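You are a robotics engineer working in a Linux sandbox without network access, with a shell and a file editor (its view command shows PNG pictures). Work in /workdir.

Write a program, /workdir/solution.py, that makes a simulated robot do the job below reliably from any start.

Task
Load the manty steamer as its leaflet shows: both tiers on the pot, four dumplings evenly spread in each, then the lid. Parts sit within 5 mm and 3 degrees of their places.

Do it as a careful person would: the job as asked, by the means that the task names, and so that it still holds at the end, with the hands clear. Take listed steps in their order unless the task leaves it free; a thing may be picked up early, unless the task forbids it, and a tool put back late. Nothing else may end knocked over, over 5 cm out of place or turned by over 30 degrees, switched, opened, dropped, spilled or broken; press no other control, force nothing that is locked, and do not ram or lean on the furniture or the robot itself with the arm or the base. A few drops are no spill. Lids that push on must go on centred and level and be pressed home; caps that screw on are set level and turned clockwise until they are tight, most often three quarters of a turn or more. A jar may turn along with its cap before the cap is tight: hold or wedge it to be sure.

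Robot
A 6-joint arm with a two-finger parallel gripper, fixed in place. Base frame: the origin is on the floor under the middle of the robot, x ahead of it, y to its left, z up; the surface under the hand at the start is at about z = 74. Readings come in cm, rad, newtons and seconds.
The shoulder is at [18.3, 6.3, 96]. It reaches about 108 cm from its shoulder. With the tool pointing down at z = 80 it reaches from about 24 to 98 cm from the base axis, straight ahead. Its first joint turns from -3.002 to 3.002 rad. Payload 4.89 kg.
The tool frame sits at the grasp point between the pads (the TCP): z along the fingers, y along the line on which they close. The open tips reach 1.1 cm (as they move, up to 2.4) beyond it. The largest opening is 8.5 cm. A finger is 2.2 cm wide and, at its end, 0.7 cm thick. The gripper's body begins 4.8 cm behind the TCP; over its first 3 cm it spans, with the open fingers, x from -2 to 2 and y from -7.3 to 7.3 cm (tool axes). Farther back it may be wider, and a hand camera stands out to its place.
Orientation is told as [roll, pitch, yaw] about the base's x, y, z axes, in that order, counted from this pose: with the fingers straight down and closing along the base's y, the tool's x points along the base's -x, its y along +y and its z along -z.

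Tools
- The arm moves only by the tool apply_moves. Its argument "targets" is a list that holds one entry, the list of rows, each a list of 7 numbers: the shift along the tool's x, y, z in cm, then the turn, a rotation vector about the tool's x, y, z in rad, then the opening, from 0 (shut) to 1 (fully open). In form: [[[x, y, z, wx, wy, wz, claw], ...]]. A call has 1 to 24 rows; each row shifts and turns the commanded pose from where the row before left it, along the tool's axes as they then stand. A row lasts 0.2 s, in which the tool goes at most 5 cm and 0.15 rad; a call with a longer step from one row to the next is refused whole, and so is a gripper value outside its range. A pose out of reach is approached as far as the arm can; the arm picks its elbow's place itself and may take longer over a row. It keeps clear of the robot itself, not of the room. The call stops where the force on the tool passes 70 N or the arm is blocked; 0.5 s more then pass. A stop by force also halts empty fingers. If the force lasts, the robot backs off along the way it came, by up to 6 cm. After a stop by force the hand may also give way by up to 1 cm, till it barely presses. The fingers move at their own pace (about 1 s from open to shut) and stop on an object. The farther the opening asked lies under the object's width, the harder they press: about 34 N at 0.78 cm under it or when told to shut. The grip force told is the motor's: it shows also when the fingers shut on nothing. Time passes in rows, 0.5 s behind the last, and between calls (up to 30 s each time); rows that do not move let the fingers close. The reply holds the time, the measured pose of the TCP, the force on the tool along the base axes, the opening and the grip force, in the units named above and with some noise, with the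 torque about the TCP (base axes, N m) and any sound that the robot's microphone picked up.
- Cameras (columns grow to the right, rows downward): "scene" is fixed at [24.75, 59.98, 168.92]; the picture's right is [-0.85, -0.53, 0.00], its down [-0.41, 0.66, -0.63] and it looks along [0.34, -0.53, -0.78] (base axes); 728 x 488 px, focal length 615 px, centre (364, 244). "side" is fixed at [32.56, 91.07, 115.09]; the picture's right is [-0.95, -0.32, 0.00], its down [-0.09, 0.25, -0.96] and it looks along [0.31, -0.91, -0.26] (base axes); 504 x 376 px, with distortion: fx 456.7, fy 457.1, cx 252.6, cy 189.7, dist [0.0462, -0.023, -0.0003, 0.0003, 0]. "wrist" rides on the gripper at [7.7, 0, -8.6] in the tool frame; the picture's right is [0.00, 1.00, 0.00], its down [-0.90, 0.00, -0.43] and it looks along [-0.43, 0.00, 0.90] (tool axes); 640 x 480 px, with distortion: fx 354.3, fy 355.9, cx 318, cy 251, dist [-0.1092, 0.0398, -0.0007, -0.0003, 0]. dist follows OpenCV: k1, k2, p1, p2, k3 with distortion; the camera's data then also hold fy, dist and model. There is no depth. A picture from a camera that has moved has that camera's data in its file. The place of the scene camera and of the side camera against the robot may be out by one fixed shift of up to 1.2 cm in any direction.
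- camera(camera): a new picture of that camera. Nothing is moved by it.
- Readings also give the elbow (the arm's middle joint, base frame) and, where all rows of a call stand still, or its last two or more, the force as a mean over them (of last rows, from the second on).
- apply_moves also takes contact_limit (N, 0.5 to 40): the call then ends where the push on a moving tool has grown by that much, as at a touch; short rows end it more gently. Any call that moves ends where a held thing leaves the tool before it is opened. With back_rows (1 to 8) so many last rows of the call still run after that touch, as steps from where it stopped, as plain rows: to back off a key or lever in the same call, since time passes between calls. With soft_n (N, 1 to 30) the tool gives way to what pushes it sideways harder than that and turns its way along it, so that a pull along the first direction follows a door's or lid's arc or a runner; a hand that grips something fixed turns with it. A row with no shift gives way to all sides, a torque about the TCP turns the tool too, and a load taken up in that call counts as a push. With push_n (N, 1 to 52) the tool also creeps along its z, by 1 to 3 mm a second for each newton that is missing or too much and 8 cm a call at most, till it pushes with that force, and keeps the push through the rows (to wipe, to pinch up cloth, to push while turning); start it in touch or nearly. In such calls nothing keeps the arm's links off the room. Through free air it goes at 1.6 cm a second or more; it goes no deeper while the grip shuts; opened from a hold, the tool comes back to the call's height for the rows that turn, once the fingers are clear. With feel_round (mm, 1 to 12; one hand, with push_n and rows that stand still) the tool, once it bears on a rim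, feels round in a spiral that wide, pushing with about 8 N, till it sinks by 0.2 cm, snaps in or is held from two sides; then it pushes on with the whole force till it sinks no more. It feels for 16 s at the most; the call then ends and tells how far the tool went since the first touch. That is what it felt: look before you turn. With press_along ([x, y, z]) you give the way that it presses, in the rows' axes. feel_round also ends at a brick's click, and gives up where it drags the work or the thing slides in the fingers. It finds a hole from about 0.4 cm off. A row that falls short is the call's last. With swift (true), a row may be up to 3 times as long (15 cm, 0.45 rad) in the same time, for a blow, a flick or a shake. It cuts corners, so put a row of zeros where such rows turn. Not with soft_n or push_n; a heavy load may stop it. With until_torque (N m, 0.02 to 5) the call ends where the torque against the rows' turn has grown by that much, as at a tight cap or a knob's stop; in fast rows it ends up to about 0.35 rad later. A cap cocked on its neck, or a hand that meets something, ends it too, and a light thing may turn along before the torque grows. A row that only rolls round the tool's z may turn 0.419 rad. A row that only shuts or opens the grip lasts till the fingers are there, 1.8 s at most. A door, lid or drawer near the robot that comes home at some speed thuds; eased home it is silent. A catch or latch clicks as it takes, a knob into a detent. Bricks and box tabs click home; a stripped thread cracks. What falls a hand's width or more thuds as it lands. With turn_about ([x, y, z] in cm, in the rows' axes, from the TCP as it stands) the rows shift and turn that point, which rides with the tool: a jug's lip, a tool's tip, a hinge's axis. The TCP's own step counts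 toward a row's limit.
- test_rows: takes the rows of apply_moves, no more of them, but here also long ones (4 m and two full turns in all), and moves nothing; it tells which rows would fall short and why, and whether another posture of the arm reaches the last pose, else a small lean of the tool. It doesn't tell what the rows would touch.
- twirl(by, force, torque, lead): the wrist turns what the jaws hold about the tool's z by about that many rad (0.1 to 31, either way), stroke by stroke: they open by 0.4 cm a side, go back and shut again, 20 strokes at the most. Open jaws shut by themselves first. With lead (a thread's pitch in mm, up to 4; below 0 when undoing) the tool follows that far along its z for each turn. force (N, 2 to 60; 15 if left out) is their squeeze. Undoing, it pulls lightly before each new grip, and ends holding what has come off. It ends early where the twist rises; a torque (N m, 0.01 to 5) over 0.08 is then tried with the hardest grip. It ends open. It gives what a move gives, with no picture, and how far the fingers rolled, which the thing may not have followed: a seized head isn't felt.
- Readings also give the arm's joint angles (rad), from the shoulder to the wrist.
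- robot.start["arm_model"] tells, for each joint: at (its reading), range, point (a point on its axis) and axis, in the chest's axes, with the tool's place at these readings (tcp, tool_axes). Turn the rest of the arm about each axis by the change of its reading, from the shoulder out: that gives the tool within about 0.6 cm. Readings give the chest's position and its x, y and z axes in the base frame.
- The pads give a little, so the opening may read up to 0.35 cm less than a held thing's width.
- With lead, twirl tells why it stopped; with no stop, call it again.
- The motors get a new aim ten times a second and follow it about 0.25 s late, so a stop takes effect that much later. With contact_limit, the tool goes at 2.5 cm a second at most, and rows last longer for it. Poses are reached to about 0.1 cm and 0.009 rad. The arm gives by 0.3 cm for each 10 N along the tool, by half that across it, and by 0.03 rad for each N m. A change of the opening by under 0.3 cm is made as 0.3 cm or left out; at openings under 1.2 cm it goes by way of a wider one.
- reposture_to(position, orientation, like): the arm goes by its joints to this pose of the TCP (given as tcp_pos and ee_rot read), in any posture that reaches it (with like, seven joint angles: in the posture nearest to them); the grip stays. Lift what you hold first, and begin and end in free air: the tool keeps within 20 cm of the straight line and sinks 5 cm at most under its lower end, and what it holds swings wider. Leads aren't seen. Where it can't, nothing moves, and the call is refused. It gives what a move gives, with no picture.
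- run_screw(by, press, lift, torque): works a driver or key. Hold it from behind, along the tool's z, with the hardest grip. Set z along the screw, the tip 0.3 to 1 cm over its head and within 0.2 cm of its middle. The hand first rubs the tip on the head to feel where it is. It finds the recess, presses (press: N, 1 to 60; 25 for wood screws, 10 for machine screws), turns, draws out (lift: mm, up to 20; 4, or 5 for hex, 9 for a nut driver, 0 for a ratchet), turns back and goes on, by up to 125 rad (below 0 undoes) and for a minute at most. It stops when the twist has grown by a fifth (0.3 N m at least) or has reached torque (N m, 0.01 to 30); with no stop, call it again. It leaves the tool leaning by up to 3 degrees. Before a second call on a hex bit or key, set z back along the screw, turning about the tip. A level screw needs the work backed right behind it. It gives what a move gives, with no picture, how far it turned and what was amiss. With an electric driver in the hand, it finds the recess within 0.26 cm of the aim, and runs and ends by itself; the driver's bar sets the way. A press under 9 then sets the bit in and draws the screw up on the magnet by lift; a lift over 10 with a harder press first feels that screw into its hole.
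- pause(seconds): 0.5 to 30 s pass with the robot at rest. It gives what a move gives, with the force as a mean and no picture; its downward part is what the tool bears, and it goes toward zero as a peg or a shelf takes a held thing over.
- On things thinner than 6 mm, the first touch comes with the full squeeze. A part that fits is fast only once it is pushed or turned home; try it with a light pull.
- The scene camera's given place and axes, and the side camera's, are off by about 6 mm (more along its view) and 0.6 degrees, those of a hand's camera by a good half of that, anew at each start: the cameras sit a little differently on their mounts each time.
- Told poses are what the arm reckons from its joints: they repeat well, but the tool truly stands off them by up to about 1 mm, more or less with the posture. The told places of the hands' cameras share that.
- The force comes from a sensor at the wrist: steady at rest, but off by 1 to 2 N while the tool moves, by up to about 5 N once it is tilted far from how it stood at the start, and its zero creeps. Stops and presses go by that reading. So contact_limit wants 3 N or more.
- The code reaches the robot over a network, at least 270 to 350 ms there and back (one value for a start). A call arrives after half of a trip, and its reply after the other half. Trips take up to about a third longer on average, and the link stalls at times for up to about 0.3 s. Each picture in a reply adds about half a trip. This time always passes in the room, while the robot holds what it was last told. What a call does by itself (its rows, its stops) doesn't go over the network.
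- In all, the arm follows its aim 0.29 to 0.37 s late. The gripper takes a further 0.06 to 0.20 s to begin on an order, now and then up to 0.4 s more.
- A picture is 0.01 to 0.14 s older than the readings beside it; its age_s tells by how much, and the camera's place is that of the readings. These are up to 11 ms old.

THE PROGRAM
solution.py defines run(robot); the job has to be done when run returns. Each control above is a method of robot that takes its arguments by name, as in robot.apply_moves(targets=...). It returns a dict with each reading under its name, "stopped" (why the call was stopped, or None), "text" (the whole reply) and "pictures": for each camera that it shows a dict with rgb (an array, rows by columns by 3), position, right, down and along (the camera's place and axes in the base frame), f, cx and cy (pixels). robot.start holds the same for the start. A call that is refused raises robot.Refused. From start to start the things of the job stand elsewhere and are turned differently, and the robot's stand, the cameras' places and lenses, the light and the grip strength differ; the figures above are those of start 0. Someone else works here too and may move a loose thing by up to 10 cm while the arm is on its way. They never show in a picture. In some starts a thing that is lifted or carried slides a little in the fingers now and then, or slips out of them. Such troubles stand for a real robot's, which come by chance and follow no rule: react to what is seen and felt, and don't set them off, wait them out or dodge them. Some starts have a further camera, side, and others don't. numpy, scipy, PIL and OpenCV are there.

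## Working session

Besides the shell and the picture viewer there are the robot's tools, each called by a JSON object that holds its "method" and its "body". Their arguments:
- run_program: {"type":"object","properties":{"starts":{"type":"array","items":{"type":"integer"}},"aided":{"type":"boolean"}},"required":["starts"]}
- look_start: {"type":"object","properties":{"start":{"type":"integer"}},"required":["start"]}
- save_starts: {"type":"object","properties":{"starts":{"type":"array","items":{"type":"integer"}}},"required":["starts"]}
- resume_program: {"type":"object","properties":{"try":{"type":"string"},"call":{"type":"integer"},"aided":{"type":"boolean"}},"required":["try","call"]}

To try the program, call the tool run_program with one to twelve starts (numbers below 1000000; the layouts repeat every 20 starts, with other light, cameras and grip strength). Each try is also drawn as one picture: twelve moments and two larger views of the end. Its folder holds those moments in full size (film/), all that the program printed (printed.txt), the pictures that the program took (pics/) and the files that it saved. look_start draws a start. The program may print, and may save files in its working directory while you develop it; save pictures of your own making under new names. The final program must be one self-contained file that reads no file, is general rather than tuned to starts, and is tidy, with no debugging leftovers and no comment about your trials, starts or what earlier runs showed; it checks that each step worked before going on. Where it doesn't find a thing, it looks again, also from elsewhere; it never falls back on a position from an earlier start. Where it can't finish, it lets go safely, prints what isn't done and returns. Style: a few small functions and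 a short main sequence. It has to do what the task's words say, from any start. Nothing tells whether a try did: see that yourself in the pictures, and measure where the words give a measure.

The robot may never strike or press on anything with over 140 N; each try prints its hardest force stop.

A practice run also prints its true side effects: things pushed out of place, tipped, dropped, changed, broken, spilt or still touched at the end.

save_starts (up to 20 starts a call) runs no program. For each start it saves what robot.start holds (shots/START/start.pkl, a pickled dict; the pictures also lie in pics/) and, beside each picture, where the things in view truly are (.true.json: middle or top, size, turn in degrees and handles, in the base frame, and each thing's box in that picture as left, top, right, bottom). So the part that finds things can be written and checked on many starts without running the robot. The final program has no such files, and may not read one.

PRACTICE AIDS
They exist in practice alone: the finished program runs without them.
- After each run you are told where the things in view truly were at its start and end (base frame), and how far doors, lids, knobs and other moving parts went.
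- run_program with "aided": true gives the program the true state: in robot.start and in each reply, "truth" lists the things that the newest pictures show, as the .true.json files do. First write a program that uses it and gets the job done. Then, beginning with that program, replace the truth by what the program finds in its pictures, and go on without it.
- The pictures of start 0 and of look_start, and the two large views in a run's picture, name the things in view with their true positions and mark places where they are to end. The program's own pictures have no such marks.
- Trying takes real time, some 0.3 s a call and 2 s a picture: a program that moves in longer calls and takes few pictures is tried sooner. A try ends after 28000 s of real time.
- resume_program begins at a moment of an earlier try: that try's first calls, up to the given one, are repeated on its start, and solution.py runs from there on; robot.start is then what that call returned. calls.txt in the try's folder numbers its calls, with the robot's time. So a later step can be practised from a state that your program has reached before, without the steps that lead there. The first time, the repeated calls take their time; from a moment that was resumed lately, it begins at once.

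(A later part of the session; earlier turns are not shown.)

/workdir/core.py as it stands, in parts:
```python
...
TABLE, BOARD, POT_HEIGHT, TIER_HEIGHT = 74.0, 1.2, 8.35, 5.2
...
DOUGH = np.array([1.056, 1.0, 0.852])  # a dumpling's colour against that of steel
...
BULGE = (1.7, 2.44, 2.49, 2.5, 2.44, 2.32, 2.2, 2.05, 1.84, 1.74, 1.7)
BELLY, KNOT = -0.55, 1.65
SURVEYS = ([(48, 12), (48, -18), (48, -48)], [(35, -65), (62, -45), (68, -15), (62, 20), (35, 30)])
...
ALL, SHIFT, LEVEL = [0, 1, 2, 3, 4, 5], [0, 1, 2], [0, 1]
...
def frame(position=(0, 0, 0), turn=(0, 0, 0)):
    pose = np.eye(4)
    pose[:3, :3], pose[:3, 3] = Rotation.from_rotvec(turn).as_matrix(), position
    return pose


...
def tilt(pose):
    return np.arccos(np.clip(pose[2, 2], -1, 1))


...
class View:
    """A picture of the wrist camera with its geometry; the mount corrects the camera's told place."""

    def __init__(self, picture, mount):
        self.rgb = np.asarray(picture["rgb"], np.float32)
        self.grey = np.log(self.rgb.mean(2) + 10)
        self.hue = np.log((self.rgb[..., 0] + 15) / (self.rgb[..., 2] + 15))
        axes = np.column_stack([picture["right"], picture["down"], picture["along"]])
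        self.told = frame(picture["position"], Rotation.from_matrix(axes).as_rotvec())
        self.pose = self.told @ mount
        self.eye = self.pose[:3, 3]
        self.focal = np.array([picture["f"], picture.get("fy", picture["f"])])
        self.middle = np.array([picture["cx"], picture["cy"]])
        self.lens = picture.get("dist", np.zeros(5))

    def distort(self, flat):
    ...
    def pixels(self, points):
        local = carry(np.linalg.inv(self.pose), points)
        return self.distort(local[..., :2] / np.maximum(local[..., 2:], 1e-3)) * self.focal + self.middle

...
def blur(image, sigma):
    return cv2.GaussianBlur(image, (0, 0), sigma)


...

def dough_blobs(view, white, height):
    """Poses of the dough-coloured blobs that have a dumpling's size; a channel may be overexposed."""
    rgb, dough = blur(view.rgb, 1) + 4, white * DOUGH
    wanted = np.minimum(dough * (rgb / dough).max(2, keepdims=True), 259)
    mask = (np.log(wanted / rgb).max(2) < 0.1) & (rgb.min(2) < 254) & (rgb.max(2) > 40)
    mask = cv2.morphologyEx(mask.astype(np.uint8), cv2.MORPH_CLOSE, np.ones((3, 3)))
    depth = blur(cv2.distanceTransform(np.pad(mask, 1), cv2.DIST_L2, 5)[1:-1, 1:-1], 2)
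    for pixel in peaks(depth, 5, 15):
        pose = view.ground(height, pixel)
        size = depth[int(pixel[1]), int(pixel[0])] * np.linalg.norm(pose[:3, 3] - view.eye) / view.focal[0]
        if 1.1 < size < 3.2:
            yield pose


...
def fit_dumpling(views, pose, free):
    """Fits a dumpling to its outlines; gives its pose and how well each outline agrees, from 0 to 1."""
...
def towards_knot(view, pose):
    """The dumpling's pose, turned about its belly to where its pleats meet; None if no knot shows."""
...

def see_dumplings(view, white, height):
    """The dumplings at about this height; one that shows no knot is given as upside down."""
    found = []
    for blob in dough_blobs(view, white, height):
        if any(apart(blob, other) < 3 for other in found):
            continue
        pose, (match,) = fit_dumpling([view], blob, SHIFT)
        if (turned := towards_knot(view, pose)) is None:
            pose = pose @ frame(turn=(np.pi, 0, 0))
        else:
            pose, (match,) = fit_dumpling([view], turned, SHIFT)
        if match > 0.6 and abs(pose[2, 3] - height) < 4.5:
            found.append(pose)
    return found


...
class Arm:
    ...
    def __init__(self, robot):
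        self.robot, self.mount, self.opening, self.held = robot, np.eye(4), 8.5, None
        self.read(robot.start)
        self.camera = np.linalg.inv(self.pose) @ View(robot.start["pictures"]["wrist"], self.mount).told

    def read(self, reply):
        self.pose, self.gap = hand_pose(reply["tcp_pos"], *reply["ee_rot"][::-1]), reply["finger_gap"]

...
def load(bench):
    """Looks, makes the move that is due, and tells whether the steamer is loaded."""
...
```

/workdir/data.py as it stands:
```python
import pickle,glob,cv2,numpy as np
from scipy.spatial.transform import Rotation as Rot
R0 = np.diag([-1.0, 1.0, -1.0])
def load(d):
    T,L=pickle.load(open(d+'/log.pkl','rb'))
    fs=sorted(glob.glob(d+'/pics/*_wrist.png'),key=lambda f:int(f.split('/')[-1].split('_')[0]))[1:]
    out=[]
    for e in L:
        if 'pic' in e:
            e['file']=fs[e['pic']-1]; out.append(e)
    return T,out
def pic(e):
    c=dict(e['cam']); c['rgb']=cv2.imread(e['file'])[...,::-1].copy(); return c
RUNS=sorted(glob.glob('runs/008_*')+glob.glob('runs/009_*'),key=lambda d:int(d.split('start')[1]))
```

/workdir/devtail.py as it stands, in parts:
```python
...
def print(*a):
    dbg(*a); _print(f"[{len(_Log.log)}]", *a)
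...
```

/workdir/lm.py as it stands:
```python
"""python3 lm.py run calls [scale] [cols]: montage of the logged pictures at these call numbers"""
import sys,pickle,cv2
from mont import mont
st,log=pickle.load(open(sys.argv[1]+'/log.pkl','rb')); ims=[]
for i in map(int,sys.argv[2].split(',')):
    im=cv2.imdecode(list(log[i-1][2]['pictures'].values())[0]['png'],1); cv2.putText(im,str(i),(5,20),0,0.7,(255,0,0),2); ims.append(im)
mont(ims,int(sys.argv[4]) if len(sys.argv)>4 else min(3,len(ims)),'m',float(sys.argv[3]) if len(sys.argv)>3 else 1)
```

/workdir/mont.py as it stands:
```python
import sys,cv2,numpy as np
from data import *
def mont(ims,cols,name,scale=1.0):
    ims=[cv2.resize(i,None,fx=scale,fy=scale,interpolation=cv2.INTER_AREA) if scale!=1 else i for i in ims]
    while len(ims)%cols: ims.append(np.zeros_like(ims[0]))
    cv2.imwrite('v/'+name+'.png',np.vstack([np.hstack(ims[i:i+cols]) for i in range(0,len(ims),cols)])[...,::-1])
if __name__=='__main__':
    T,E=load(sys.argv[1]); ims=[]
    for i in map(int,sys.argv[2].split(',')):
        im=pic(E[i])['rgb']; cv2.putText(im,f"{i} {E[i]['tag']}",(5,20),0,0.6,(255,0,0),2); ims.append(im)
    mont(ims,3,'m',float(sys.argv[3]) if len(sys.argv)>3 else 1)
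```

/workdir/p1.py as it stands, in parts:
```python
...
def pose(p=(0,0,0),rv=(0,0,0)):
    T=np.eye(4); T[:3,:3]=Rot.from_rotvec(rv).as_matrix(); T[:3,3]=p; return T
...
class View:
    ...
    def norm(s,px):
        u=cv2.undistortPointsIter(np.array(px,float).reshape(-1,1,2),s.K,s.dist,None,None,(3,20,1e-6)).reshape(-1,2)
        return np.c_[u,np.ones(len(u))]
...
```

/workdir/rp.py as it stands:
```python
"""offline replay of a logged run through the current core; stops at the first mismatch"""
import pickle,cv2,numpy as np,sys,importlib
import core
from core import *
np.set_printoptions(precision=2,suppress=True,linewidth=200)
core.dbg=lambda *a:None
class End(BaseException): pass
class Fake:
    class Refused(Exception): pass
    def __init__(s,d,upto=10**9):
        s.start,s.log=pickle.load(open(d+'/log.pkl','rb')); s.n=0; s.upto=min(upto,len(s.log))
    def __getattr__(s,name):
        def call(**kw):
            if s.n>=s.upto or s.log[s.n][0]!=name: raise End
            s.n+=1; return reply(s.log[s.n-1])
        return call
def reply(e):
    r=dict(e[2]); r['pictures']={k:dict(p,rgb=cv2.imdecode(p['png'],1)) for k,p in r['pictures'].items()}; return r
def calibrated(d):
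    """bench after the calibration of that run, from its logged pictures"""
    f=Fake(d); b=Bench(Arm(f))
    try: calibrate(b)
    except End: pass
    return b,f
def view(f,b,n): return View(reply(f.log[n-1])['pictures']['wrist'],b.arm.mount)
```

View /workdir/runs/023_start55/film.png

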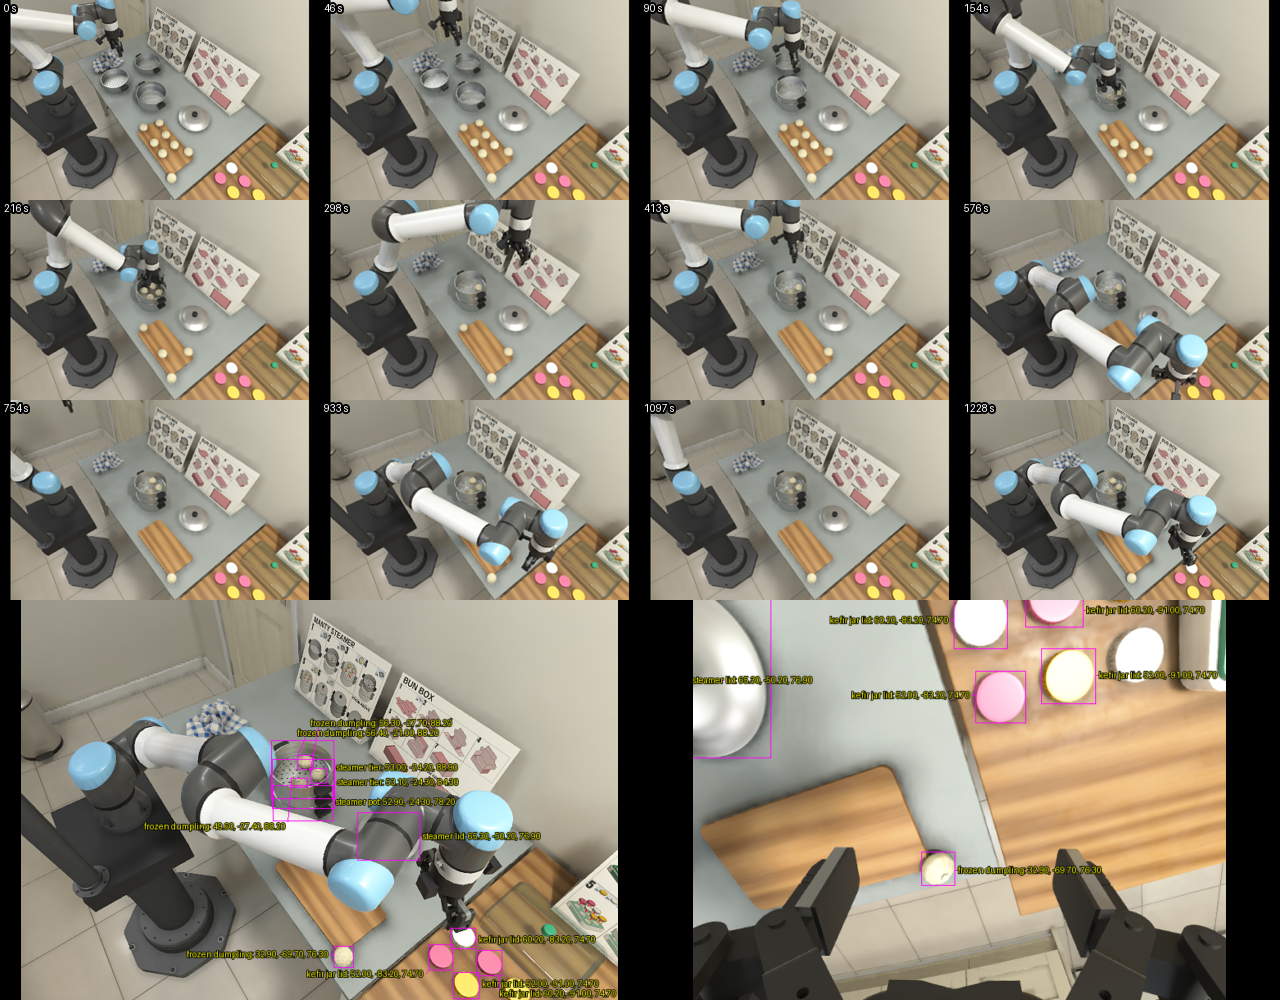

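```bash
cd /workdir && grep -E "look$" runs/023_start55/log.txt | grep -E "survey|fill>locate" | head -50 | tr '\n' ';'; cat > t7.py <<'E'
from rp import *
import sys
run=sys.argv[1]; calls=list(map(int,sys.argv[2].split(','))); tgt=np.array(eval(sys.argv[3]))
b,f=calibrated(run)
print(b.white,b.table)
from mont import mont
ims=[]
for c in calls:
    v=view(f,b,c); px=v.pixels(tgt)
    if not(0<px[0]<640 and 0<px[1]<480): continue
    blobs=list(dough_blobs(v,b.white,b.table+2.5))
    near=[p[:3,3] for p in blobs if np.linalg.norm(p[:2,3]-tgt[:2])<5]
    found=[(p[:3,3],round(np.degrees(tilt(p)))) for p in see_dumplings(v,b.white,b.table+2.5) if np.linalg.norm(p[:2,3]-tgt[:2])<5]
    pose,(m,)=fit_dumpling([v],frame(tgt),SHIFT)
    print(c,px,'blobs',near,'found',found,'direct',pose[:3,3],round(m,2))
    rgb, dough = blur(v.rgb, 1) + 4, b.white * DOUGH
    wanted = np.minimum(dough * (rgb / dough).max(2, keepdims=True), 259)
    mask = (np.log(wanted / rgb).max(2) < 0.1) & (rgb.min(2) < 254) & (rgb.max(2) > 40)
    x,y=px.astype(int); 
    im=np.pad(v.rgb.astype(np.uint8),((80,80),(80,80),(0,0)))[y:y+160,x:x+160]
    mk=np.pad(mask,80)[y:y+160,x:x+160]
    ims+=[np.ascontiguousarray(im),np.repeat(mk[...,None]*np.uint8(255),3,2)]
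mont(ims,6,'m',1.5)
E
python3 t7.py runs/023_start55 $(grep -E "look$" runs/023_start55/log.txt | grep -E "survey|fill>locate" | head -40 | cut -d' ' -f1 | paste -sd,) "(32.9,-69.7,76.3)"
```

```text
2 calibrate>locate>survey>look;4 calibrate>locate>survey>look;6 calibrate>locate>survey>look;19 calibrate>survey>look;21 calibrate>survey>look;23 calibrate>survey>look;47 fill>locate>look_at>look;49 fill>locate>look_at>look;64 fill>locate>look_at>look;79 fill>locate>look_at>look;96 fill>locate>look_at>look;132 fill>locate>look_at>look;147 fill>locate>survey>look;151 fill>locate>survey>look;154 fill>locate>survey>look;156 fill>locate>survey>look;158 fill>locate>survey>look;163 fill>locate>look_at>look;171 fill>locate>look_at>look;181 fill>locate>look_at>look;214 fill>locate>survey>look;216 fill>locate>survey>look;218 fill>locate>survey>look;220 fill>locate>look_at>look;238 fill>locate>look_at>look;254 fill>locate>look_at>look;257 fill>locate>survey>look;261 fill>locate>survey>look;264 fill>locate>survey>look;266 fill>locate>survey>look;268 fill>locate>survey>look;278 fill>locate>look_at>look;311 fill>locate>survey>look;313 fill>locate>survey>look;315 fill>locate>survey>look;319 fill>locate>look_at>look;322 fill>locate>survey>look;326 fill>locate>survey>look;329 fill>locate>survey>look;331 fill>locate>survey>look;333 fill>locate>survey>look;343 fill>locate>look_at>look;376 fill>locate>survey>look;378 fill>locate>survey>look;380 fill>locate>survey>look;384 fill>locate>look_at>look;401 fill>locate>survey>look;405 fill>locate>survey>look;408 fill>locate>survey>look;410 fill>locate>survey>look;[1.01 1.   0.96] 74.05616760765284
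6 [148.62  30.16] blobs [array([ 31.11, -73.74,  76.56]), array([ 36.51, -71.85,  76.56]), array([ 32.17, -68.07,  76.56])] found [] direct [ 33.45 -67.36  84.44] 0.32
23 [147.6   27.42] blobs [array([ 32.65, -68.97,  76.56])] found [] direct [ 34.31 -65.11  90.28] 0.3
47 [ 51.28 342.36] blobs [array([ 32.39, -69.32,  76.56])] found [] direct [ 32.28 -72.05  74.05] 0.35
64 [ 33.45 224.78] blobs [] found [] direct [ 24.21 -87.9   56.53] 0.28
79 [137.48 298.47] blobs [array([ 35.18, -72.3 ,  76.56]), array([ 30.82, -72.33,  76.56])] found [] direct [ 31.98 -77.    67.72] 0.21
96 [ 78.34 161.19] blobs [array([ 32.34, -68.24,  76.56])] found [] direct [ 28.83 -74.21  68.49] 0.18
132 [201.95 228.52] blobs [array([ 33.79, -73.22,  76.56]), array([ 31.06, -73.39,  76.56]), array([ 30.51, -69.97,  76.56])] found [] direct [ 32.84 -69.04  80.2 ] 0.3
147 [285.14 128.68] blobs [array([ 33.36, -74.48,  76.56])] found [] direct [ 34.86 -70.83  61.75] 0.47
163 [112.72  63.57] blobs [array([ 35.58, -73.86,  76.56]), array([ 28.53, -69.56,  76.56]), array([ 31.86, -74.02,  76.56])] found [] direct [ 32.34 -70.19  76.68] 0.42
218 [147.73  27.86] blobs [array([ 32.74, -69.07,  76.56])] found [] direct [ 32.92 -68.95  80.5 ] 0.29
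220 [ 77.29 319.12] blobs [] found [] direct [ 32.39 -64.13  82.12] 0.36
238 [117.21  66.13] blobs [array([ 32.99, -69.1 ,  76.56])] found [] direct [ 32.25 -70.3   76.58] 0.44
254 [110.91  58.45] blobs [array([ 28.59, -69.9 ,  76.56]), array([ 32.8 , -74.5 ,  76.56])] found [] direct [ 31.93 -70.34  75.82] 0.41
257 [282.72 128.29] blobs [] found [] direct [ 34.69 -70.69  62.96] 0.47
278 [244.92   3.49] blobs [] found [] direct [ 30.9  -68.48  67.04] 0.24
315 [149.44  29.76] blobs [array([ 33.89, -73.71,  76.56]), array([ 31.27, -73.57,  76.56])] found [] direct [ 32.91 -68.68  80.92] 0.3
319 [155.12 124.89] blobs [array([ 31.51, -72.91,  76.56]), array([ 34.19, -72.34,  76.56])] found [] direct [ 33.43 -69.36  80.07] 0.42
322 [284.74 129.06] blobs [] found [] direct [ 34.63 -70.7   62.95] 0.42
```

View /workdir/v/m.png

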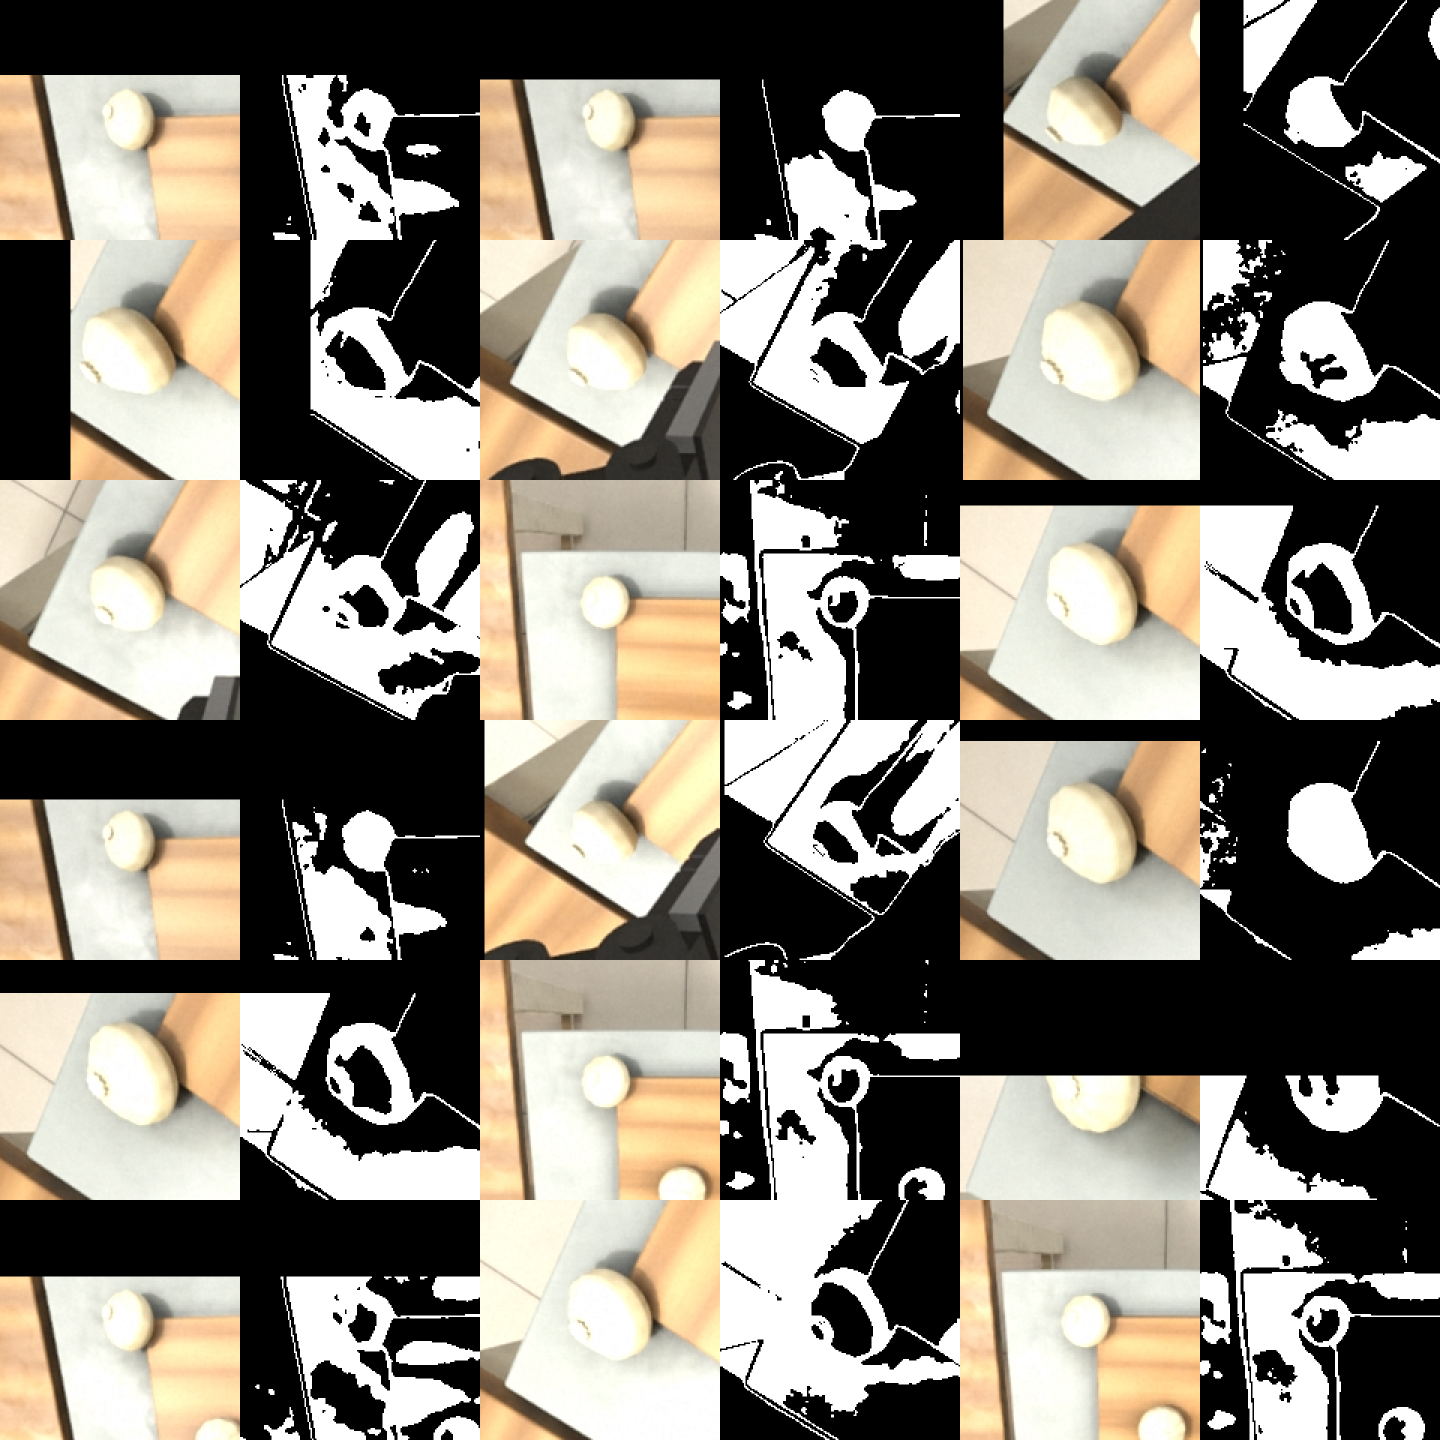

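```bash
cd /workdir && python3 lm.py runs/023_start55 238,254,243,220,147,257 0.7 3; cat > t8.py <<'E'
import pickle,cv2,glob,numpy as np
np.set_printoptions(precision=0,suppress=True,linewidth=220)
for d in sorted(glob.glob('runs/01[5-7]_*')+glob.glob('runs/02[23]_*')):
    st,log=pickle.load(open(d+'/log.pkl','rb'))
    ims=[cv2.imdecode(e[2]['pictures']['wrist']['png'],1) for e in log if e[0]=='camera']
    m=np.array([im.mean() for im in ims]); c=np.array([(im.min(2)>250).mean()*100 for im in ims]); r=np.array([(im[...,0]>253).mean()*100 for im in ims])
    print(d[5:],len(ims),'mean',np.percentile(m,[5,50,95]),'white% ',np.percentile(c,[50,95]),'red% ',np.percentile(r,[50,95]))
E
python3 t8.py
```

```text
015_start25 302 mean [ 99. 111. 124.] white%  [0. 1.] red%  [0. 0.]
015_start27 60 mean [123. 141. 156.] white%  [0. 2.] red%  [0. 3.]
015_start28 66 mean [ 91. 107. 119.] white%  [0. 1.] red%  [0. 0.]
015_start29 63 mean [ 97. 112. 125.] white%  [0. 1.] red%  [0. 1.]
015_start30 66 mean [107. 124. 137.] white%  [0. 1.] red%  [0. 1.]
015_start31 64 mean [113. 126. 140.] white%  [0. 2.] red%  [0. 2.]
015_start32 76 mean [ 96. 112. 122.] white%  [0. 1.] red%  [0. 1.]
015_start33 66 mean [ 99. 115. 129.] white%  [0. 1.] red%  [0. 1.]
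015_start34 72 mean [105. 126. 141.] white%  [0. 2.] red%  [1. 4.]
015_start35 65 mean [104. 122. 138.] white%  [0. 2.] red%  [0. 2.]
016_start36 75 mean [ 95. 111. 123.] white%  [0. 2.] red%  [0. 1.]
016_start37 99 mean [ 91. 106. 116.] white%  [0. 0.] red%  [0. 0.]
016_start38 74 mean [110. 127. 144.] white%  [0. 1.] red%  [0. 2.]
016_start39 95 mean [101. 116. 128.] white%  [0. 2.] red%  [0. 2.]
017_start40 88 mean [ 98. 116. 129.] white%  [0. 2.] red%  [1. 3.]
017_start41 82 mean [105. 126. 140.] white%  [0. 0.] red%  [0. 0.]
017_start42 76 mean [ 94. 105. 116.] white%  [0. 1.] red%  [0. 1.]
017_start43 74 mean [105. 117. 129.] white%  [1. 2.] red%  [1. 2.]
022_start48 81 mean [ 88. 106. 117.] white%  [0. 1.] red%  [0. 1.]
022_start49 86 mean [ 84. 110. 125.] white%  [0. 2.] red%  [0. 2.]
022_start50 96 mean [117. 138. 149.] white%  [1. 6.] red%  [1. 4.]
022_start51 83 mean [ 90. 107. 120.] white%  [0. 2.] red%  [0. 1.]
022_start52 84 mean [ 90. 113. 129.] white%  [0. 2.] red%  [0. 2.]
022_start53 104 mean [105. 121. 134.] white%  [0. 2.] red%  [0. 1.]
023_start54 62 mean [ 98. 114. 123.] white%  [0. 0.] red%  [0. 1.]
023_start55 180 mean [149. 169. 180.] white%  [ 2. 10.] red%  [12. 25.]
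023_start56 59 mean [107. 127. 142.] white%  [1. 3.] red%  [1. 3.]
023_start57 58 mean [ 81.  96. 108.] white%  [0. 0.] red%  [0. 0.]
023_start58 62 mean [109. 122. 139.] white%  [0. 3.] red%  [0. 3.]
023_start59 54 mean [ 94. 108. 119.] white%  [0. 0.] red%  [0. 0.]
023_start60 68 mean [ 96. 110. 123.] white%  [0. 2.] red%  [0. 2.]
023_start61 58 mean [104. 123. 135.] white%  [0. 1.] red%  [0. 1.]
023_start62 55 mean [105. 124. 136.] white%  [1. 6.] red%  [1. 4.]
023_start63 53 mean [ 96. 108. 119.] white%  [0. 1.] red%  [0. 1.]
023_start64 57 mean [ 90. 114. 127.] white%  [0. 2.] red%  [0. 2.]
023_start65 77 mean [ 96. 111. 122.] white%  [0. 2.] red%  [0. 1.]
```

View /workdir/v/m.png

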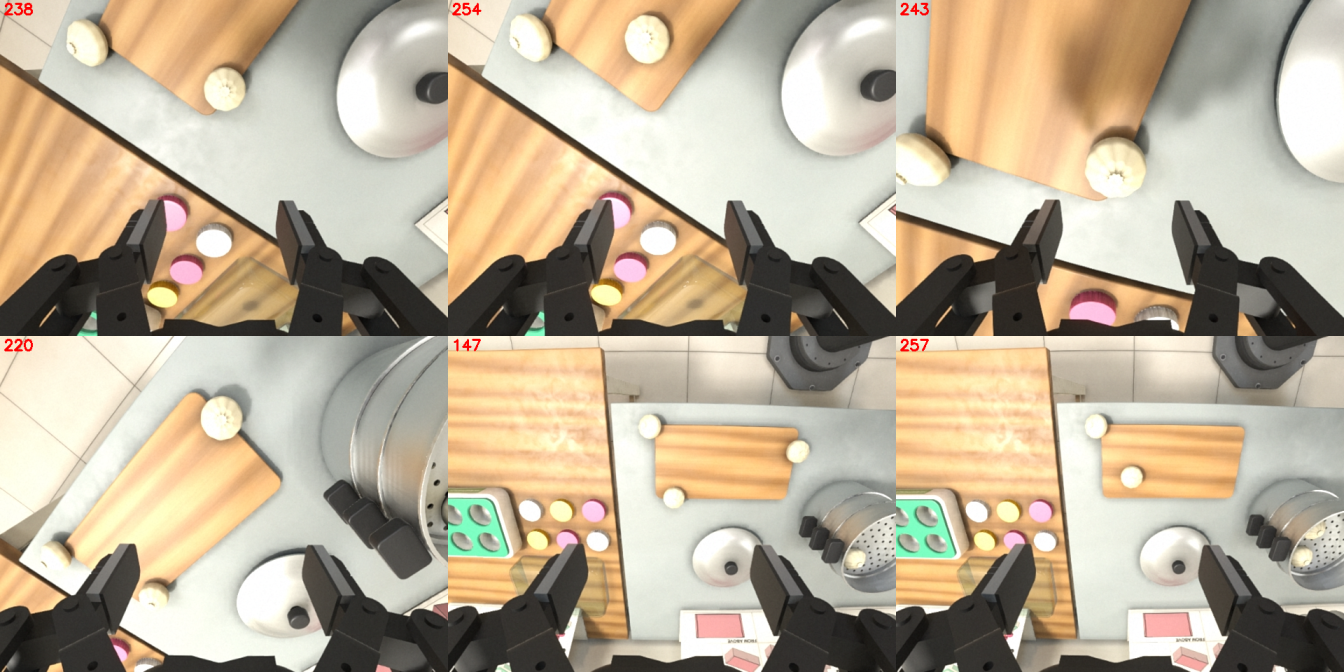

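```bash
cd /workdir && ls shots | tr '\n' ' '; ls shots/115 shots/115/pics; python3 -c "
import json;d=json.load(open('shots/115/pics/000_scene.true.json'));print(type(d));print(json.dumps(d)[:700])"; cat > t9.py <<'E'
from rp import *
b,f=calibrated('runs/023_start55')
np.set_printoptions(precision=0)
for c,t in ((163,(32.9,-69.7,76.3)),(147,(32.9,-69.7,76.3))):
    v=view(f,b,c); x,y=v.pixels(np.array(t)).astype(int)
    n=45 if c==163 else 22
    print(c); print(v.rgb[y,x-n:x+n:2 if c==163 else 1].T.astype(int))
E
python3 t9.py
```

```text
0 1 10 100 101 102 103 104 105 106 107 108 109 11 110 111 112 113 114 115 116 117 118 119 12 13 14 15 16 17 18 19 2 3 4 5 6 7 8 9 shots/115:
pics
start.pkl

shots/115/pics:
000_scene.json
000_scene.png
000_scene.true.json
000_side.json
000_side.png
000_side.true.json
000_wrist.json
000_wrist.png
000_wrist.true.json
<class 'dict'>
{"time_s": 0.0, "things": [{"name": "steamer pot", "centre": [52.9, -24.3, 78.2], "size": [23.8, 18.3, 8.5], "yaw": -91.0, "tilt": 0, "foot_top_z": [74.0, 82.5], "box": [289, 196, 371, 271]}, {"name": "steamer tier", "centre": [41.9, 3.0, 76.8], "size": [23.8, 18.3, 5.6], "yaw": -81.0, "tilt": 0, "foot_top_z": [74.0, 79.6], "box": [200, 170, 276, 225]}, {"name": "frozen dumpling", "centre": [46.3, -41.5, 76.9], "size": [4.6, 4.6, 3.4], "yaw": 139.0, "tilt": 0, "foot_top_z": [75.2, 78.6], "box": [331, 280, 354, 300]}, {"name": "frozen dumpling", "centre": [44.6, -49.8, 76.9], "size": [4.6, 4.6, 3.4], "yaw": 137.0, "tilt": 0, "foot_top_z": [75.2, 78.6], "box": [344, 306, 367, 327]}, {"name": "
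163
[[246 219 237 232 233 232 232 229 229 223 223 237 254 255 252 255 206 247 255 255 254 255 252 255 254 255 255 255 254 253 255 252 253 255 255 255 255 254 245 216 176 139  86 117 169]
 [235 217 240 236 237 233 236 233 232 226 227 236 253 255 252 255 193 235 255 255 255 255 252 255 254 255 255 255 255 253 255 253 255 255 255 251 243 233 220 190 148 114  63  88 129]
 [215 202 226 224 224 222 223 221 220 214 215 227 249 253 251 241 154 197 241 255 255 255 253 255 253 255 255 255 254 255 254 252 251 244 226 204 191 183 173 143 104  81  37  56  86]]
147
[[239 238 239 238 236 235 232 231 234 253 255 255 255 255 254 254 254 255 255 253 254 255 255 255 255 254 255 255 254 255 255 255 253 254 255 255 255 255 242 238 226 175 144 148]
 [240 239 240 238 238 239 235 234 234 251 255 255 255 255 255 255 255 255 254 251 253 255 255 255 255 254 254 255 255 255 255 255 253 254 255 255 255 245 227 219 205 153 116 118]
 [228 228 228 228 229 227 222 219 215 227 231 238 248 252 254 255 254 252 242 233 237 248 253 255 255 254 254 255 255 255 255 255 252 252 250 243 230 208 185 178 166 115  83  85]]
```

```bash
cd /workdir && cat > ds.py <<'E'
"""dataset of logged wrist pictures: kind, picture, mount, white, table, run mean, reference dumplings"""
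from rp import *
import glob,re,json
out=[]
rng=np.random.default_rng(0)
for d in sorted(glob.glob('runs/01[5-7]_*')+glob.glob('runs/02[23]_*')):
    if d.endswith('015_start25'): continue
    b,f=calibrated(d); n=int(d.split('start')[1])
    truth=[t for t in json.load(open(f'shots/{100+n%20}/pics/000_scene.true.json'))['things'] if 'frozen' in t['name']]
    L=[l for l in open(d+'/log.txt').read().split('\n') if l.endswith('look')]
    mean=np.median([cv2.imdecode(e[2]['pictures']['wrist']['png'],1).mean() for e in f.log if e[0]=='camera'])
    txt=open(d+'/log.txt').read().split('\n')
    def tiers(c):
        k=0
        for l in txt:
            if l.startswith(f'{c} '): return k
            if '# cover' in l: k+=1
    groups={'survey':[l for l in L if 'calibrate>survey' in l][-2:]+[l for l in L if 'fill>locate>survey' in l][:5],
            'close':[l for l in L if l.split()[1]=='fill>locate>look_at>look'],
            'tier':[l for l in L if l.split()[1]=='locate>look_at>look'][2:]}
    for kind,ls in groups.items():
        if kind!='survey' and n!=55: ls=list(rng.choice(ls,min(4,len(ls)),replace=False))
        if n==55: ls=ls[:12]
        for l in ls:
            c=int(l.split()[0]); v=view(f,b,c)
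            h=b.table+2.5 if kind!='tier' else b.table+POT_HEIGHT+min(tiers(c),2)*4.6-TIER_HEIGHT+1.7
            ref=see_dumplings(v,b.white,h)
            out.append(dict(run=d[5:],call=c,kind=kind,pic=f.log[c-1][2]['pictures']['wrist'],mount=b.arm.mount,white=b.white,height=h,mean=mean,ref=ref,truth=truth))
    print(d,len(out),b.white,flush=True)
pickle.dump(out,open('ds.pkl','wb'))
E
python3 ds.py | tail -40
```

```text
runs/015_start27 2 [0.96 1.   1.03]
runs/015_start28 4 [0.94 1.   1.01]
runs/015_start29 6 [0.95 1.   1.03]
runs/015_start30 13 [0.97 1.   1.01]
runs/015_start31 15 [1.02 1.   0.98]
runs/015_start32 22 [0.98 1.   0.97]
runs/015_start33 29 [0.97 1.   0.99]
runs/015_start34 36 [1.06 1.   0.92]
runs/015_start35 43 [0.95 1.   1.  ]
runs/016_start36 54 [0.99 1.   0.99]
runs/016_start37 65 [0.99 1.   1.02]
runs/016_start38 76 [0.99 1.   0.98]
runs/016_start39 87 [1.01 1.   1.05]
runs/017_start40 100 [1.04 1.   0.98]
runs/017_start41 110 [1.02 1.   0.99]
runs/017_start42 120 [0.97 1.   1.02]
runs/017_start43 133 [0.98 1.   1.01]
runs/022_start48 143 [0.95 1.   1.02]
runs/022_start49 158 [0.95 1.   1.05]
runs/022_start50 173 [0.96 1.   0.99]
runs/022_start51 188 [1.02 1.   0.94]
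runs/022_start52 203 [0.99 1.   0.99]
runs/022_start53 218 [0.93 1.   1.  ]
runs/023_start54 233 [1.01 1.   0.98]
runs/023_start55 264 [1.01 1.   0.96]
runs/023_start56 279 [0.99 1.   0.99]
runs/023_start57 294 [1.02 1.   0.94]
runs/023_start58 304 [1.01 1.   0.94]
runs/023_start59 314 [0.99 1.   0.99]
runs/023_start60 329 [1.01 1.   0.94]
runs/023_start61 344 [0.98 1.   1.03]
runs/023_start62 354 [0.99 1.   0.98]
runs/023_start63 364 [0.94 1.   1.  ]
runs/023_start64 374 [1.   1.   1.02]
runs/023_start65 389 [0.99 1.   0.97]
```

```bash
cd /workdir && cat > ev2.py <<'E'
import pickle,sys,cv2,numpy as np,importlib
from multiprocessing import Pool
cv2.setNumThreads(1)
M=importlib.import_module(sys.argv[1]); M.dbg=lambda *a:None
D=pickle.load(open('ds.pkl','rb'))
def make(e,target):
    im=cv2.imdecode(e['pic']['png'],1).astype(np.float32)
    if target:
        im=np.minimum(im*target/e['mean'],255)
        im=np.clip(im+np.random.default_rng(0).normal(0,1.3,im.shape),0,255).round()
    pic=dict(e['pic'],rgb=im)
    if 'white' in M.View.__init__.__code__.co_varnames:
        v=M.View(pic,e['mount'],e['white']); return v,M.see_dumplings(v,e['height'])
    v=M.View(pic,e['mount']); return v,M.see_dumplings(v,e['white'],e['height'])
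def wanted(e,v):
    T=[np.array(t['centre']) for t in e['truth']]
    R=[p for p in e['ref'] if (e['kind']=='tier' and abs(p[2,3]-e['height'])<1) or any(np.linalg.norm(p[:2,3]-t[:2])<1.2 for t in T) and e['kind']!='tier']
    W=[(p[:3,3],p[:3,2] if M.tilt(p)<1.5 else None) for p in R]
    if e['run']=='023_start55' and e['kind']!='tier':
        for t in T:
            if t[0]<33.5 and all(np.linalg.norm(w[0][:2]-t[:2])>2 for w in W):
                px=v.pixels(t)
                if 30<px[0]<610 and 25<px[1]<290: W.append((t,None))
    return W
def one(a):
    i,target=a; e=D[i]; v,found=make(e,target); out=[]; W=wanted(e,v)
    for p,ax in W:
        m=[q for q in found if np.linalg.norm(v.pixels(q[:3,3])-v.pixels(p))*np.linalg.norm(p-v.eye)/355<1.2]
        if not m: out.append((0,0,0,0)); continue
        q=m[0]; side=np.linalg.norm(v.pixels(q[:3,3])-v.pixels(p))*np.linalg.norm(p-v.eye)/355
        out.append((1,side,abs(q[2,3]-p[2]),0 if ax is None else np.degrees(np.arccos(np.clip(ax@q[:3,2],-1,1)))))
    T=[np.array(t['centre']) for t in e['truth']]+[p[:3,3] for p in e['ref']]
    fp=[q[:3,3].round(1).tolist()+[round(np.degrees(M.tilt(q)))] for q in found if all(np.linalg.norm(v.pixels(q[:3,3])-v.pixels(p))*np.linalg.norm(p-v.eye)/355>2 for p in T)]
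    return out,fp
if __name__=='__main__':
  with Pool(2) as P:
    for target in map(int,sys.argv[2].split(',')):
        for name,sel in (('real55',lambda e:e['run']=='023_start55'),('others',lambda e:e['run']!='023_start55')):
            if name=='real55' and target: continue
            idx=[i for i,e in enumerate(D) if sel(e)]
            if target: idx=idx[::2]
            res=P.map(one,[(i,target) for i in idx])
            for kind in ('survey','close','tier'):
                A=np.array([o for i,(out,_) in zip(idx,res) if D[i]['kind']==kind for o in out]).reshape(-1,4)
                F=[(D[i]['run'],D[i]['call'],f) for i,(_,fp) in zip(idx,res) if D[i]['kind']==kind for f in fp]
                G=A[A[:,0]>0]
                if len(G): print(target,name,kind,'n',len(A),'recall %.3f'%A[:,0].mean(),'side95 %.2f max %.2f'%(np.percentile(G[:,1],95),G[:,1].max()),'z95 %.2f'%np.percentile(G[:,2],95),'tilt>14 %d noknot %d'%((G[:,3]>14).sum(),(G[:,3]>90).sum()),'newFP',len(F),F[:4] if len(sys.argv)>3 else '',flush=True)
E
time OMP_NUM_THREADS=1 OPENBLAS_NUM_THREADS=1 python3 ev2.py core 0,150,170,190,65
```

```text
0 real55 survey n 12 recall 0.833 side95 0.00 max 0.00 z95 0.00 tilt>14 0 noknot 0 newFP 0 
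0 real55 close n 25 recall 0.760 side95 0.00 max 0.00 z95 0.00 tilt>14 0 noknot 0 newFP 0 
0 real55 tier n 22 recall 1.000 side95 0.00 max 0.00 z95 0.00 tilt>14 0 noknot 0 newFP 0 
0 others survey n 501 recall 1.000 side95 0.00 max 0.00 z95 0.00 tilt>14 0 noknot 0 newFP 0 
0 others close n 233 recall 1.000 side95 0.00 max 0.00 z95 0.00 tilt>14 0 noknot 0 newFP 0 
0 others tier n 167 recall 1.000 side95 0.00 max 0.00 z95 0.00 tilt>14 0 noknot 0 newFP 0 
150 others survey n 248 recall 0.835 side95 0.08 max 0.66 z95 0.93 tilt>14 44 noknot 44 newFP 1 
150 others close n 121 recall 0.810 side95 0.06 max 0.19 z95 0.39 tilt>14 1 noknot 1 newFP 1 
150 others tier n 83 recall 0.964 side95 0.02 max 0.02 z95 0.11 tilt>14 0 noknot 0 newFP 1 
170 others survey n 248 recall 0.347 side95 0.15 max 0.28 z95 4.14 tilt>14 32 noknot 32 newFP 3 
170 others close n 121 recall 0.289 side95 0.22 max 0.29 z95 2.97 tilt>14 0 noknot 0 newFP 0 
170 others tier n 83 recall 0.699 side95 0.02 max 0.08 z95 0.14 tilt>14 2 noknot 2 newFP 1 
190 others survey n 248 recall 0.060 side95 0.13 max 0.16 z95 1.68 tilt>14 6 noknot 6 newFP 10 
190 others close n 121 recall 0.083 side95 0.03 max 0.03 z95 0.33 tilt>14 2 noknot 2 newFP 1 
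190 others tier n 83 recall 0.120 side95 0.11 max 0.16 z95 1.49 tilt>14 0 noknot 0 newFP 0 
65 others survey n 248 recall 0.871 side95 0.08 max 0.14 z95 0.96 tilt>14 3 noknot 3 newFP 0 
65 others close n 121 recall 0.934 side95 0.06 max 0.20 z95 0.24 tilt>14 0 noknot 0 newFP 0 
65 others tier n 83 recall 1.000 side95 0.03 max 0.04 z95 0.25 tilt>14 0 noknot 0 newFP 0 
real	2m9.441s
user	4m7.068s
sys	0m5.606s
```

```bash
cd /workdir && cp core.py core_v4.py && python3 - <<'E'
s=open('core.py').read()
s=s.replace('''    """A picture of the wrist camera with its geometry; the mount corrects the camera's told place."""

    def __init__(self, picture, mount):
        self.rgb = np.asarray(picture["rgb"], np.float32)
        self.grey = np.log(self.rgb.mean(2) + 10)
        self.hue = np.log((self.rgb[..., 0] + 15) / (self.rgb[..., 2] + 15))
''','''    """A picture of the wrist camera with its geometry; mount and white correct its told place and colour cast."""

    def __init__(self, picture, mount, white):
        self.rgb = np.asarray(picture["rgb"], np.float32)
        self.grey = np.log(self.rgb.mean(2) + 10)
        self.clipped = blur(self.rgb, 1) > CLIP
        tint = (self.rgb + 4) / (white * DOUGH)
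        self.tint = np.where(self.clipped, tint.max(2, keepdims=True), tint)  # grey where it may be dough
        self.hue = np.log((self.tint[..., 0] + 11) / (self.tint[..., 2] + 11))
''')
s=s.replace('''def dough_blobs(view, white, height):
    """Poses of the dough-coloured blobs that have a dumpling's size; a channel may be overexposed."""
    rgb, dough = blur(view.rgb, 1) + 4, white * DOUGH
    wanted = np.minimum(dough * (rgb / dough).max(2, keepdims=True), 259)
    mask = (np.log(wanted / rgb).max(2) < 0.1) & (rgb.min(2) < 254) & (rgb.max(2) > 40)
''','''def dough_blobs(view, height):
    """Poses of the dough-coloured blobs that have a dumpling's size."""
    tint = blur(view.tint, 1)
    mask = (np.ptp(np.log(tint), axis=2) < 0.1) & (tint.max(2) > 40)
''')
s=s.replace('def see_dumplings(view, white, height):','def see_dumplings(view, height):').replace('in dough_blobs(view, white, height)','in dough_blobs(view, height)')
s=s.replace('BELLY, KNOT =','CLIP = 250\nBELLY, KNOT =')
open('ca.py','w').write(s)
E
time OMP_NUM_THREADS=1 OPENBLAS_NUM_THREADS=1 python3 ev2.py ca 0,150,170,190,65 v
```

```text
0 real55 survey n 12 recall 0.917 side95 0.32 max 0.46 z95 2.60 tilt>14 0 noknot 0 newFP 1 [('023_start55', 147, [59.7, -83.2, 76.9, 180])]
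0 real55 close n 25 recall 0.880 side95 0.67 max 0.73 z95 1.14 tilt>14 0 noknot 0 newFP 2 [('023_start55', 171, [59.7, -82.9, 77.1, 180]), ('023_start55', 254, [43.5, -62.0, 77.1, 1])]
0 real55 tier n 22 recall 1.000 side95 0.03 max 0.04 z95 0.44 tilt>14 0 noknot 0 newFP 1 [('023_start55', 250, [56.1, -27.6, 88.8, 2])]
0 others survey n 501 recall 0.984 side95 0.02 max 0.46 z95 0.19 tilt>14 1 noknot 0 newFP 7 [('015_start34', 241, [48.1, -90.2, 73.1, 180]), ('015_start34', 241, [56.0, -73.6, 74.5, 180]), ('015_start34', 245, [55.3, -74.0, 74.6, 180]), ('016_start36', 258, [65.9, -80.4, 72.3, 180])]
0 others close n 233 recall 0.983 side95 0.02 max 0.24 z95 0.11 tilt>14 0 noknot 0 newFP 1 [('023_start56', 151, [65.7, -78.7, 75.0, 180])]
0 others tier n 167 recall 1.000 side95 0.01 max 0.03 z95 0.12 tilt>14 0 noknot 0 newFP 2 [('017_start40', 156, [55.3, -10.4, 83.7, 1]), ('017_start41', 154, [58.9, -21.3, 83.6, 3])]
150 others survey n 248 recall 0.927 side95 0.08 max 0.35 z95 1.00 tilt>14 48 noknot 48 newFP 24 [('015_start33', 181, [64.6, -73.2, 76.9, 180]), ('015_start34', 245, [55.3, -73.2, 76.1, 180]), ('016_start36', 258, [65.7, -79.9, 73.1, 180]), ('016_start38', 23, [67.0, -69.3, 72.5, 180])]
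150 others close n 121 recall 0.967 side95 0.03 max 0.19 z95 0.18 tilt>14 1 noknot 1 newFP 0 []
150 others tier n 83 recall 1.000 side95 0.02 max 0.04 z95 0.13 tilt>14 0 noknot 0 newFP 1 [('017_start43', 133, [72.8, -12.6, 83.6, 2])]
170 others survey n 248 recall 0.871 side95 0.18 max 0.37 z95 2.48 tilt>14 91 noknot 91 newFP 26 [('015_start31', 23, [70.2, -68.0, 76.6, 180]), ('015_start33', 181, [63.2, -72.8, 78.7, 180]), ('015_start34', 245, [55.2, -71.5, 79.6, 180]), ('015_start34', 245, [47.8, -70.7, 80.7, 180])]
170 others close n 121 recall 0.934 side95 0.04 max 0.30 z95 0.26 tilt>14 5 noknot 5 newFP 2 [('017_start40', 244, [52.0, -72.1, 79.0, 180]), ('023_start56', 151, [65.2, -78.3, 75.8, 180])]
170 others tier n 83 recall 1.000 side95 0.02 max 0.03 z95 0.18 tilt>14 4 noknot 4 newFP 1 [('017_start43', 133, [72.8, -12.6, 83.6, 2])]
190 others survey n 248 recall 0.802 side95 0.22 max 0.42 z95 2.99 tilt>14 104 noknot 104 newFP 26 [('015_start31', 23, [69.7, -67.7, 77.5, 180]), ('016_start36', 23, [65.4, -78.3, 75.8, 180]), ('016_start36', 258, [64.4, -75.9, 79.5, 180]), ('016_start38', 23, [64.6, -67.3, 77.8, 180])]
190 others close n 121 recall 0.802 side95 0.11 max 0.29 z95 0.38 tilt>14 43 noknot 43 newFP 3 [('017_start40', 244, [52.0, -72.0, 79.1, 180]), ('017_start40', 244, [51.8, -80.8, 75.5, 180]), ('023_start56', 151, [64.9, -77.9, 76.5, 180])]
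190 others tier n 83 recall 1.000 side95 0.04 max 0.09 z95 0.26 tilt>14 20 noknot 20 newFP 1 [('017_start43', 133, [72.8, -12.6, 83.7, 3])]
65 others survey n 248 recall 0.863 side95 0.09 max 0.35 z95 0.96 tilt>14 4 noknot 4 newFP 0 []
65 others close n 121 recall 0.950 side95 0.07 max 0.30 z95 0.48 tilt>14 0 noknot 0 newFP 0 []
65 others tier n 83 recall 1.000 side95 0.03 max 0.05 z95 0.21 tilt>14 0 noknot 0 newFP 1 [('017_start43', 133, [72.8, -12.6, 83.7, 2])]
real	2m8.501s
user	4m8.034s
sys	0m4.941s
```

```bash
cd /workdir && cat > ev3.py <<'E'
"""python3 ev3.py module target filter : crops of the misses"""
import sys
exec(open('ev2.py').read().split("if __name__")[0])
from mont import mont
target=int(sys.argv[2]); ims=[]
for e in D:
    if not eval(sys.argv[3]): continue
    v,found=make(e,target)
    for p,ax in wanted(e,v):
        d=[np.linalg.norm(v.pixels(q[:3,3])-v.pixels(p))*np.linalg.norm(p-v.eye)/355 for q in found]
        if d and min(d)<0.4: continue
        blobs=[b for b in M.dough_blobs(v,e['height']) if np.linalg.norm(v.pixels(b[:3,3])-v.pixels(p))*np.linalg.norm(p-v.eye)/355<2.5]
        info=[]
        for b in blobs:
            pose,(m,)=M.fit_dumpling([v],b,M.SHIFT); t=M.towards_knot(v,pose)
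            if t is not None: pose,(m2,)=M.fit_dumpling([v],t,M.SHIFT)
            info.append((round(m,2),None if t is None else (round(m2,2),round(np.degrees(M.tilt(t)))),round(pose[2,3]-e['height'],1)))
        print(len(ims)//2,e['run'],e['call'],e['kind'],p.round(1),min(d+[9]).__round__(2),[tuple(map(str,i)) for i in info])
        x,y=v.pixels(p).astype(int); r=int(4.5*355/np.linalg.norm(p-v.eye))
        cut=lambda im:cv2.resize(np.pad(im,((200,200),(200,200),(0,0)))[y+200-r:y+200+r,x+200-r:x+200+r],(160,160))
        ims+=[cut(v.rgb.astype(np.uint8)),cut(np.repeat(np.clip(128+v.hue*350,0,255).astype(np.uint8)[...,None],3,2))]
    if len(ims)>=48: break
mont(ims,8,'m',1)
E
OMP_NUM_THREADS=1 python3 ev3.py ca 0 True
```

```text
0 015_start27 21 survey [ 45.7 -51.6  77.2] 9 [('0.6', '(np.float64(0.56), 2)', '0.8')]
1 015_start27 21 survey [ 54.  -53.   75.5] 9 [('0.55', '(np.float64(0.56), 1)', '-2.9')]
2 015_start27 23 survey [ 45.6 -51.8  77.2] 7.99 []
3 015_start27 23 survey [ 58.3 -45.2  77.9] 7.18 []
4 015_start31 23 survey [ 43.3 -54.7  76.8] 9 [('0.58', 'None', '-1.6')]
5 016_start39 21 survey [ 37.  -42.   77.1] 9 [('0.6', 'None', '0.6')]
6 017_start41 111 close [ 40.6 -65.6  75.5] 9 [('0.59', 'None', '-0.9')]
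7 022_start52 23 survey [ 49.9 -64.2  76.6] 0.46 [('0.57', '(np.float64(0.82), 37)', '0.7')]
8 022_start52 206 close [ 51.  -64.3  74.4] 9 [('0.6', 'None', '-2.2')]
9 023_start54 172 survey [ 28.9 -25.9  75.1] 9 [('0.6', 'None', '-1.1')]
10 023_start54 85 close [ 41.2 -60.7  75.2] 9 [('0.57', 'None', '-1.3')]
11 023_start55 23 survey [ 32.9 -69.7  76.3] 9 [('0.48', 'None', '-4.5')]
12 023_start55 147 survey [ 32.9 -69.7  76.3] 0.46 [('0.72', 'None', '-3.8')]
13 023_start55 64 close [ 32.9 -69.7  76.3] 9 [('0.57', 'None', '-0.8')]
14 023_start55 96 close [ 32.9 -69.7  76.3] 0.68 [('0.6', 'None', '-0.9')]
15 023_start55 132 close [ 32.9 -69.7  76.3] 0.46 [('0.6', 'None', '-0.9')]
16 023_start55 163 close [ 32.9 -69.7  76.3] 9 [('0.57', 'None', '-0.9')]
17 023_start55 238 close [ 32.9 -69.7  76.3] 9 [('0.52', 'None', '-1.1')]
18 023_start55 254 close [ 32.9 -69.7  76.3] 0.73 [('0.61', 'None', '-0.6')]
19 023_start58 21 survey [ 36.7 -51.9  77. ] 9 [('0.54', 'None', '1.7')]
20 023_start65 82 close [ 48.1 -60.2  75.6] 9 [('0.59', 'None', '-0.8')]
```

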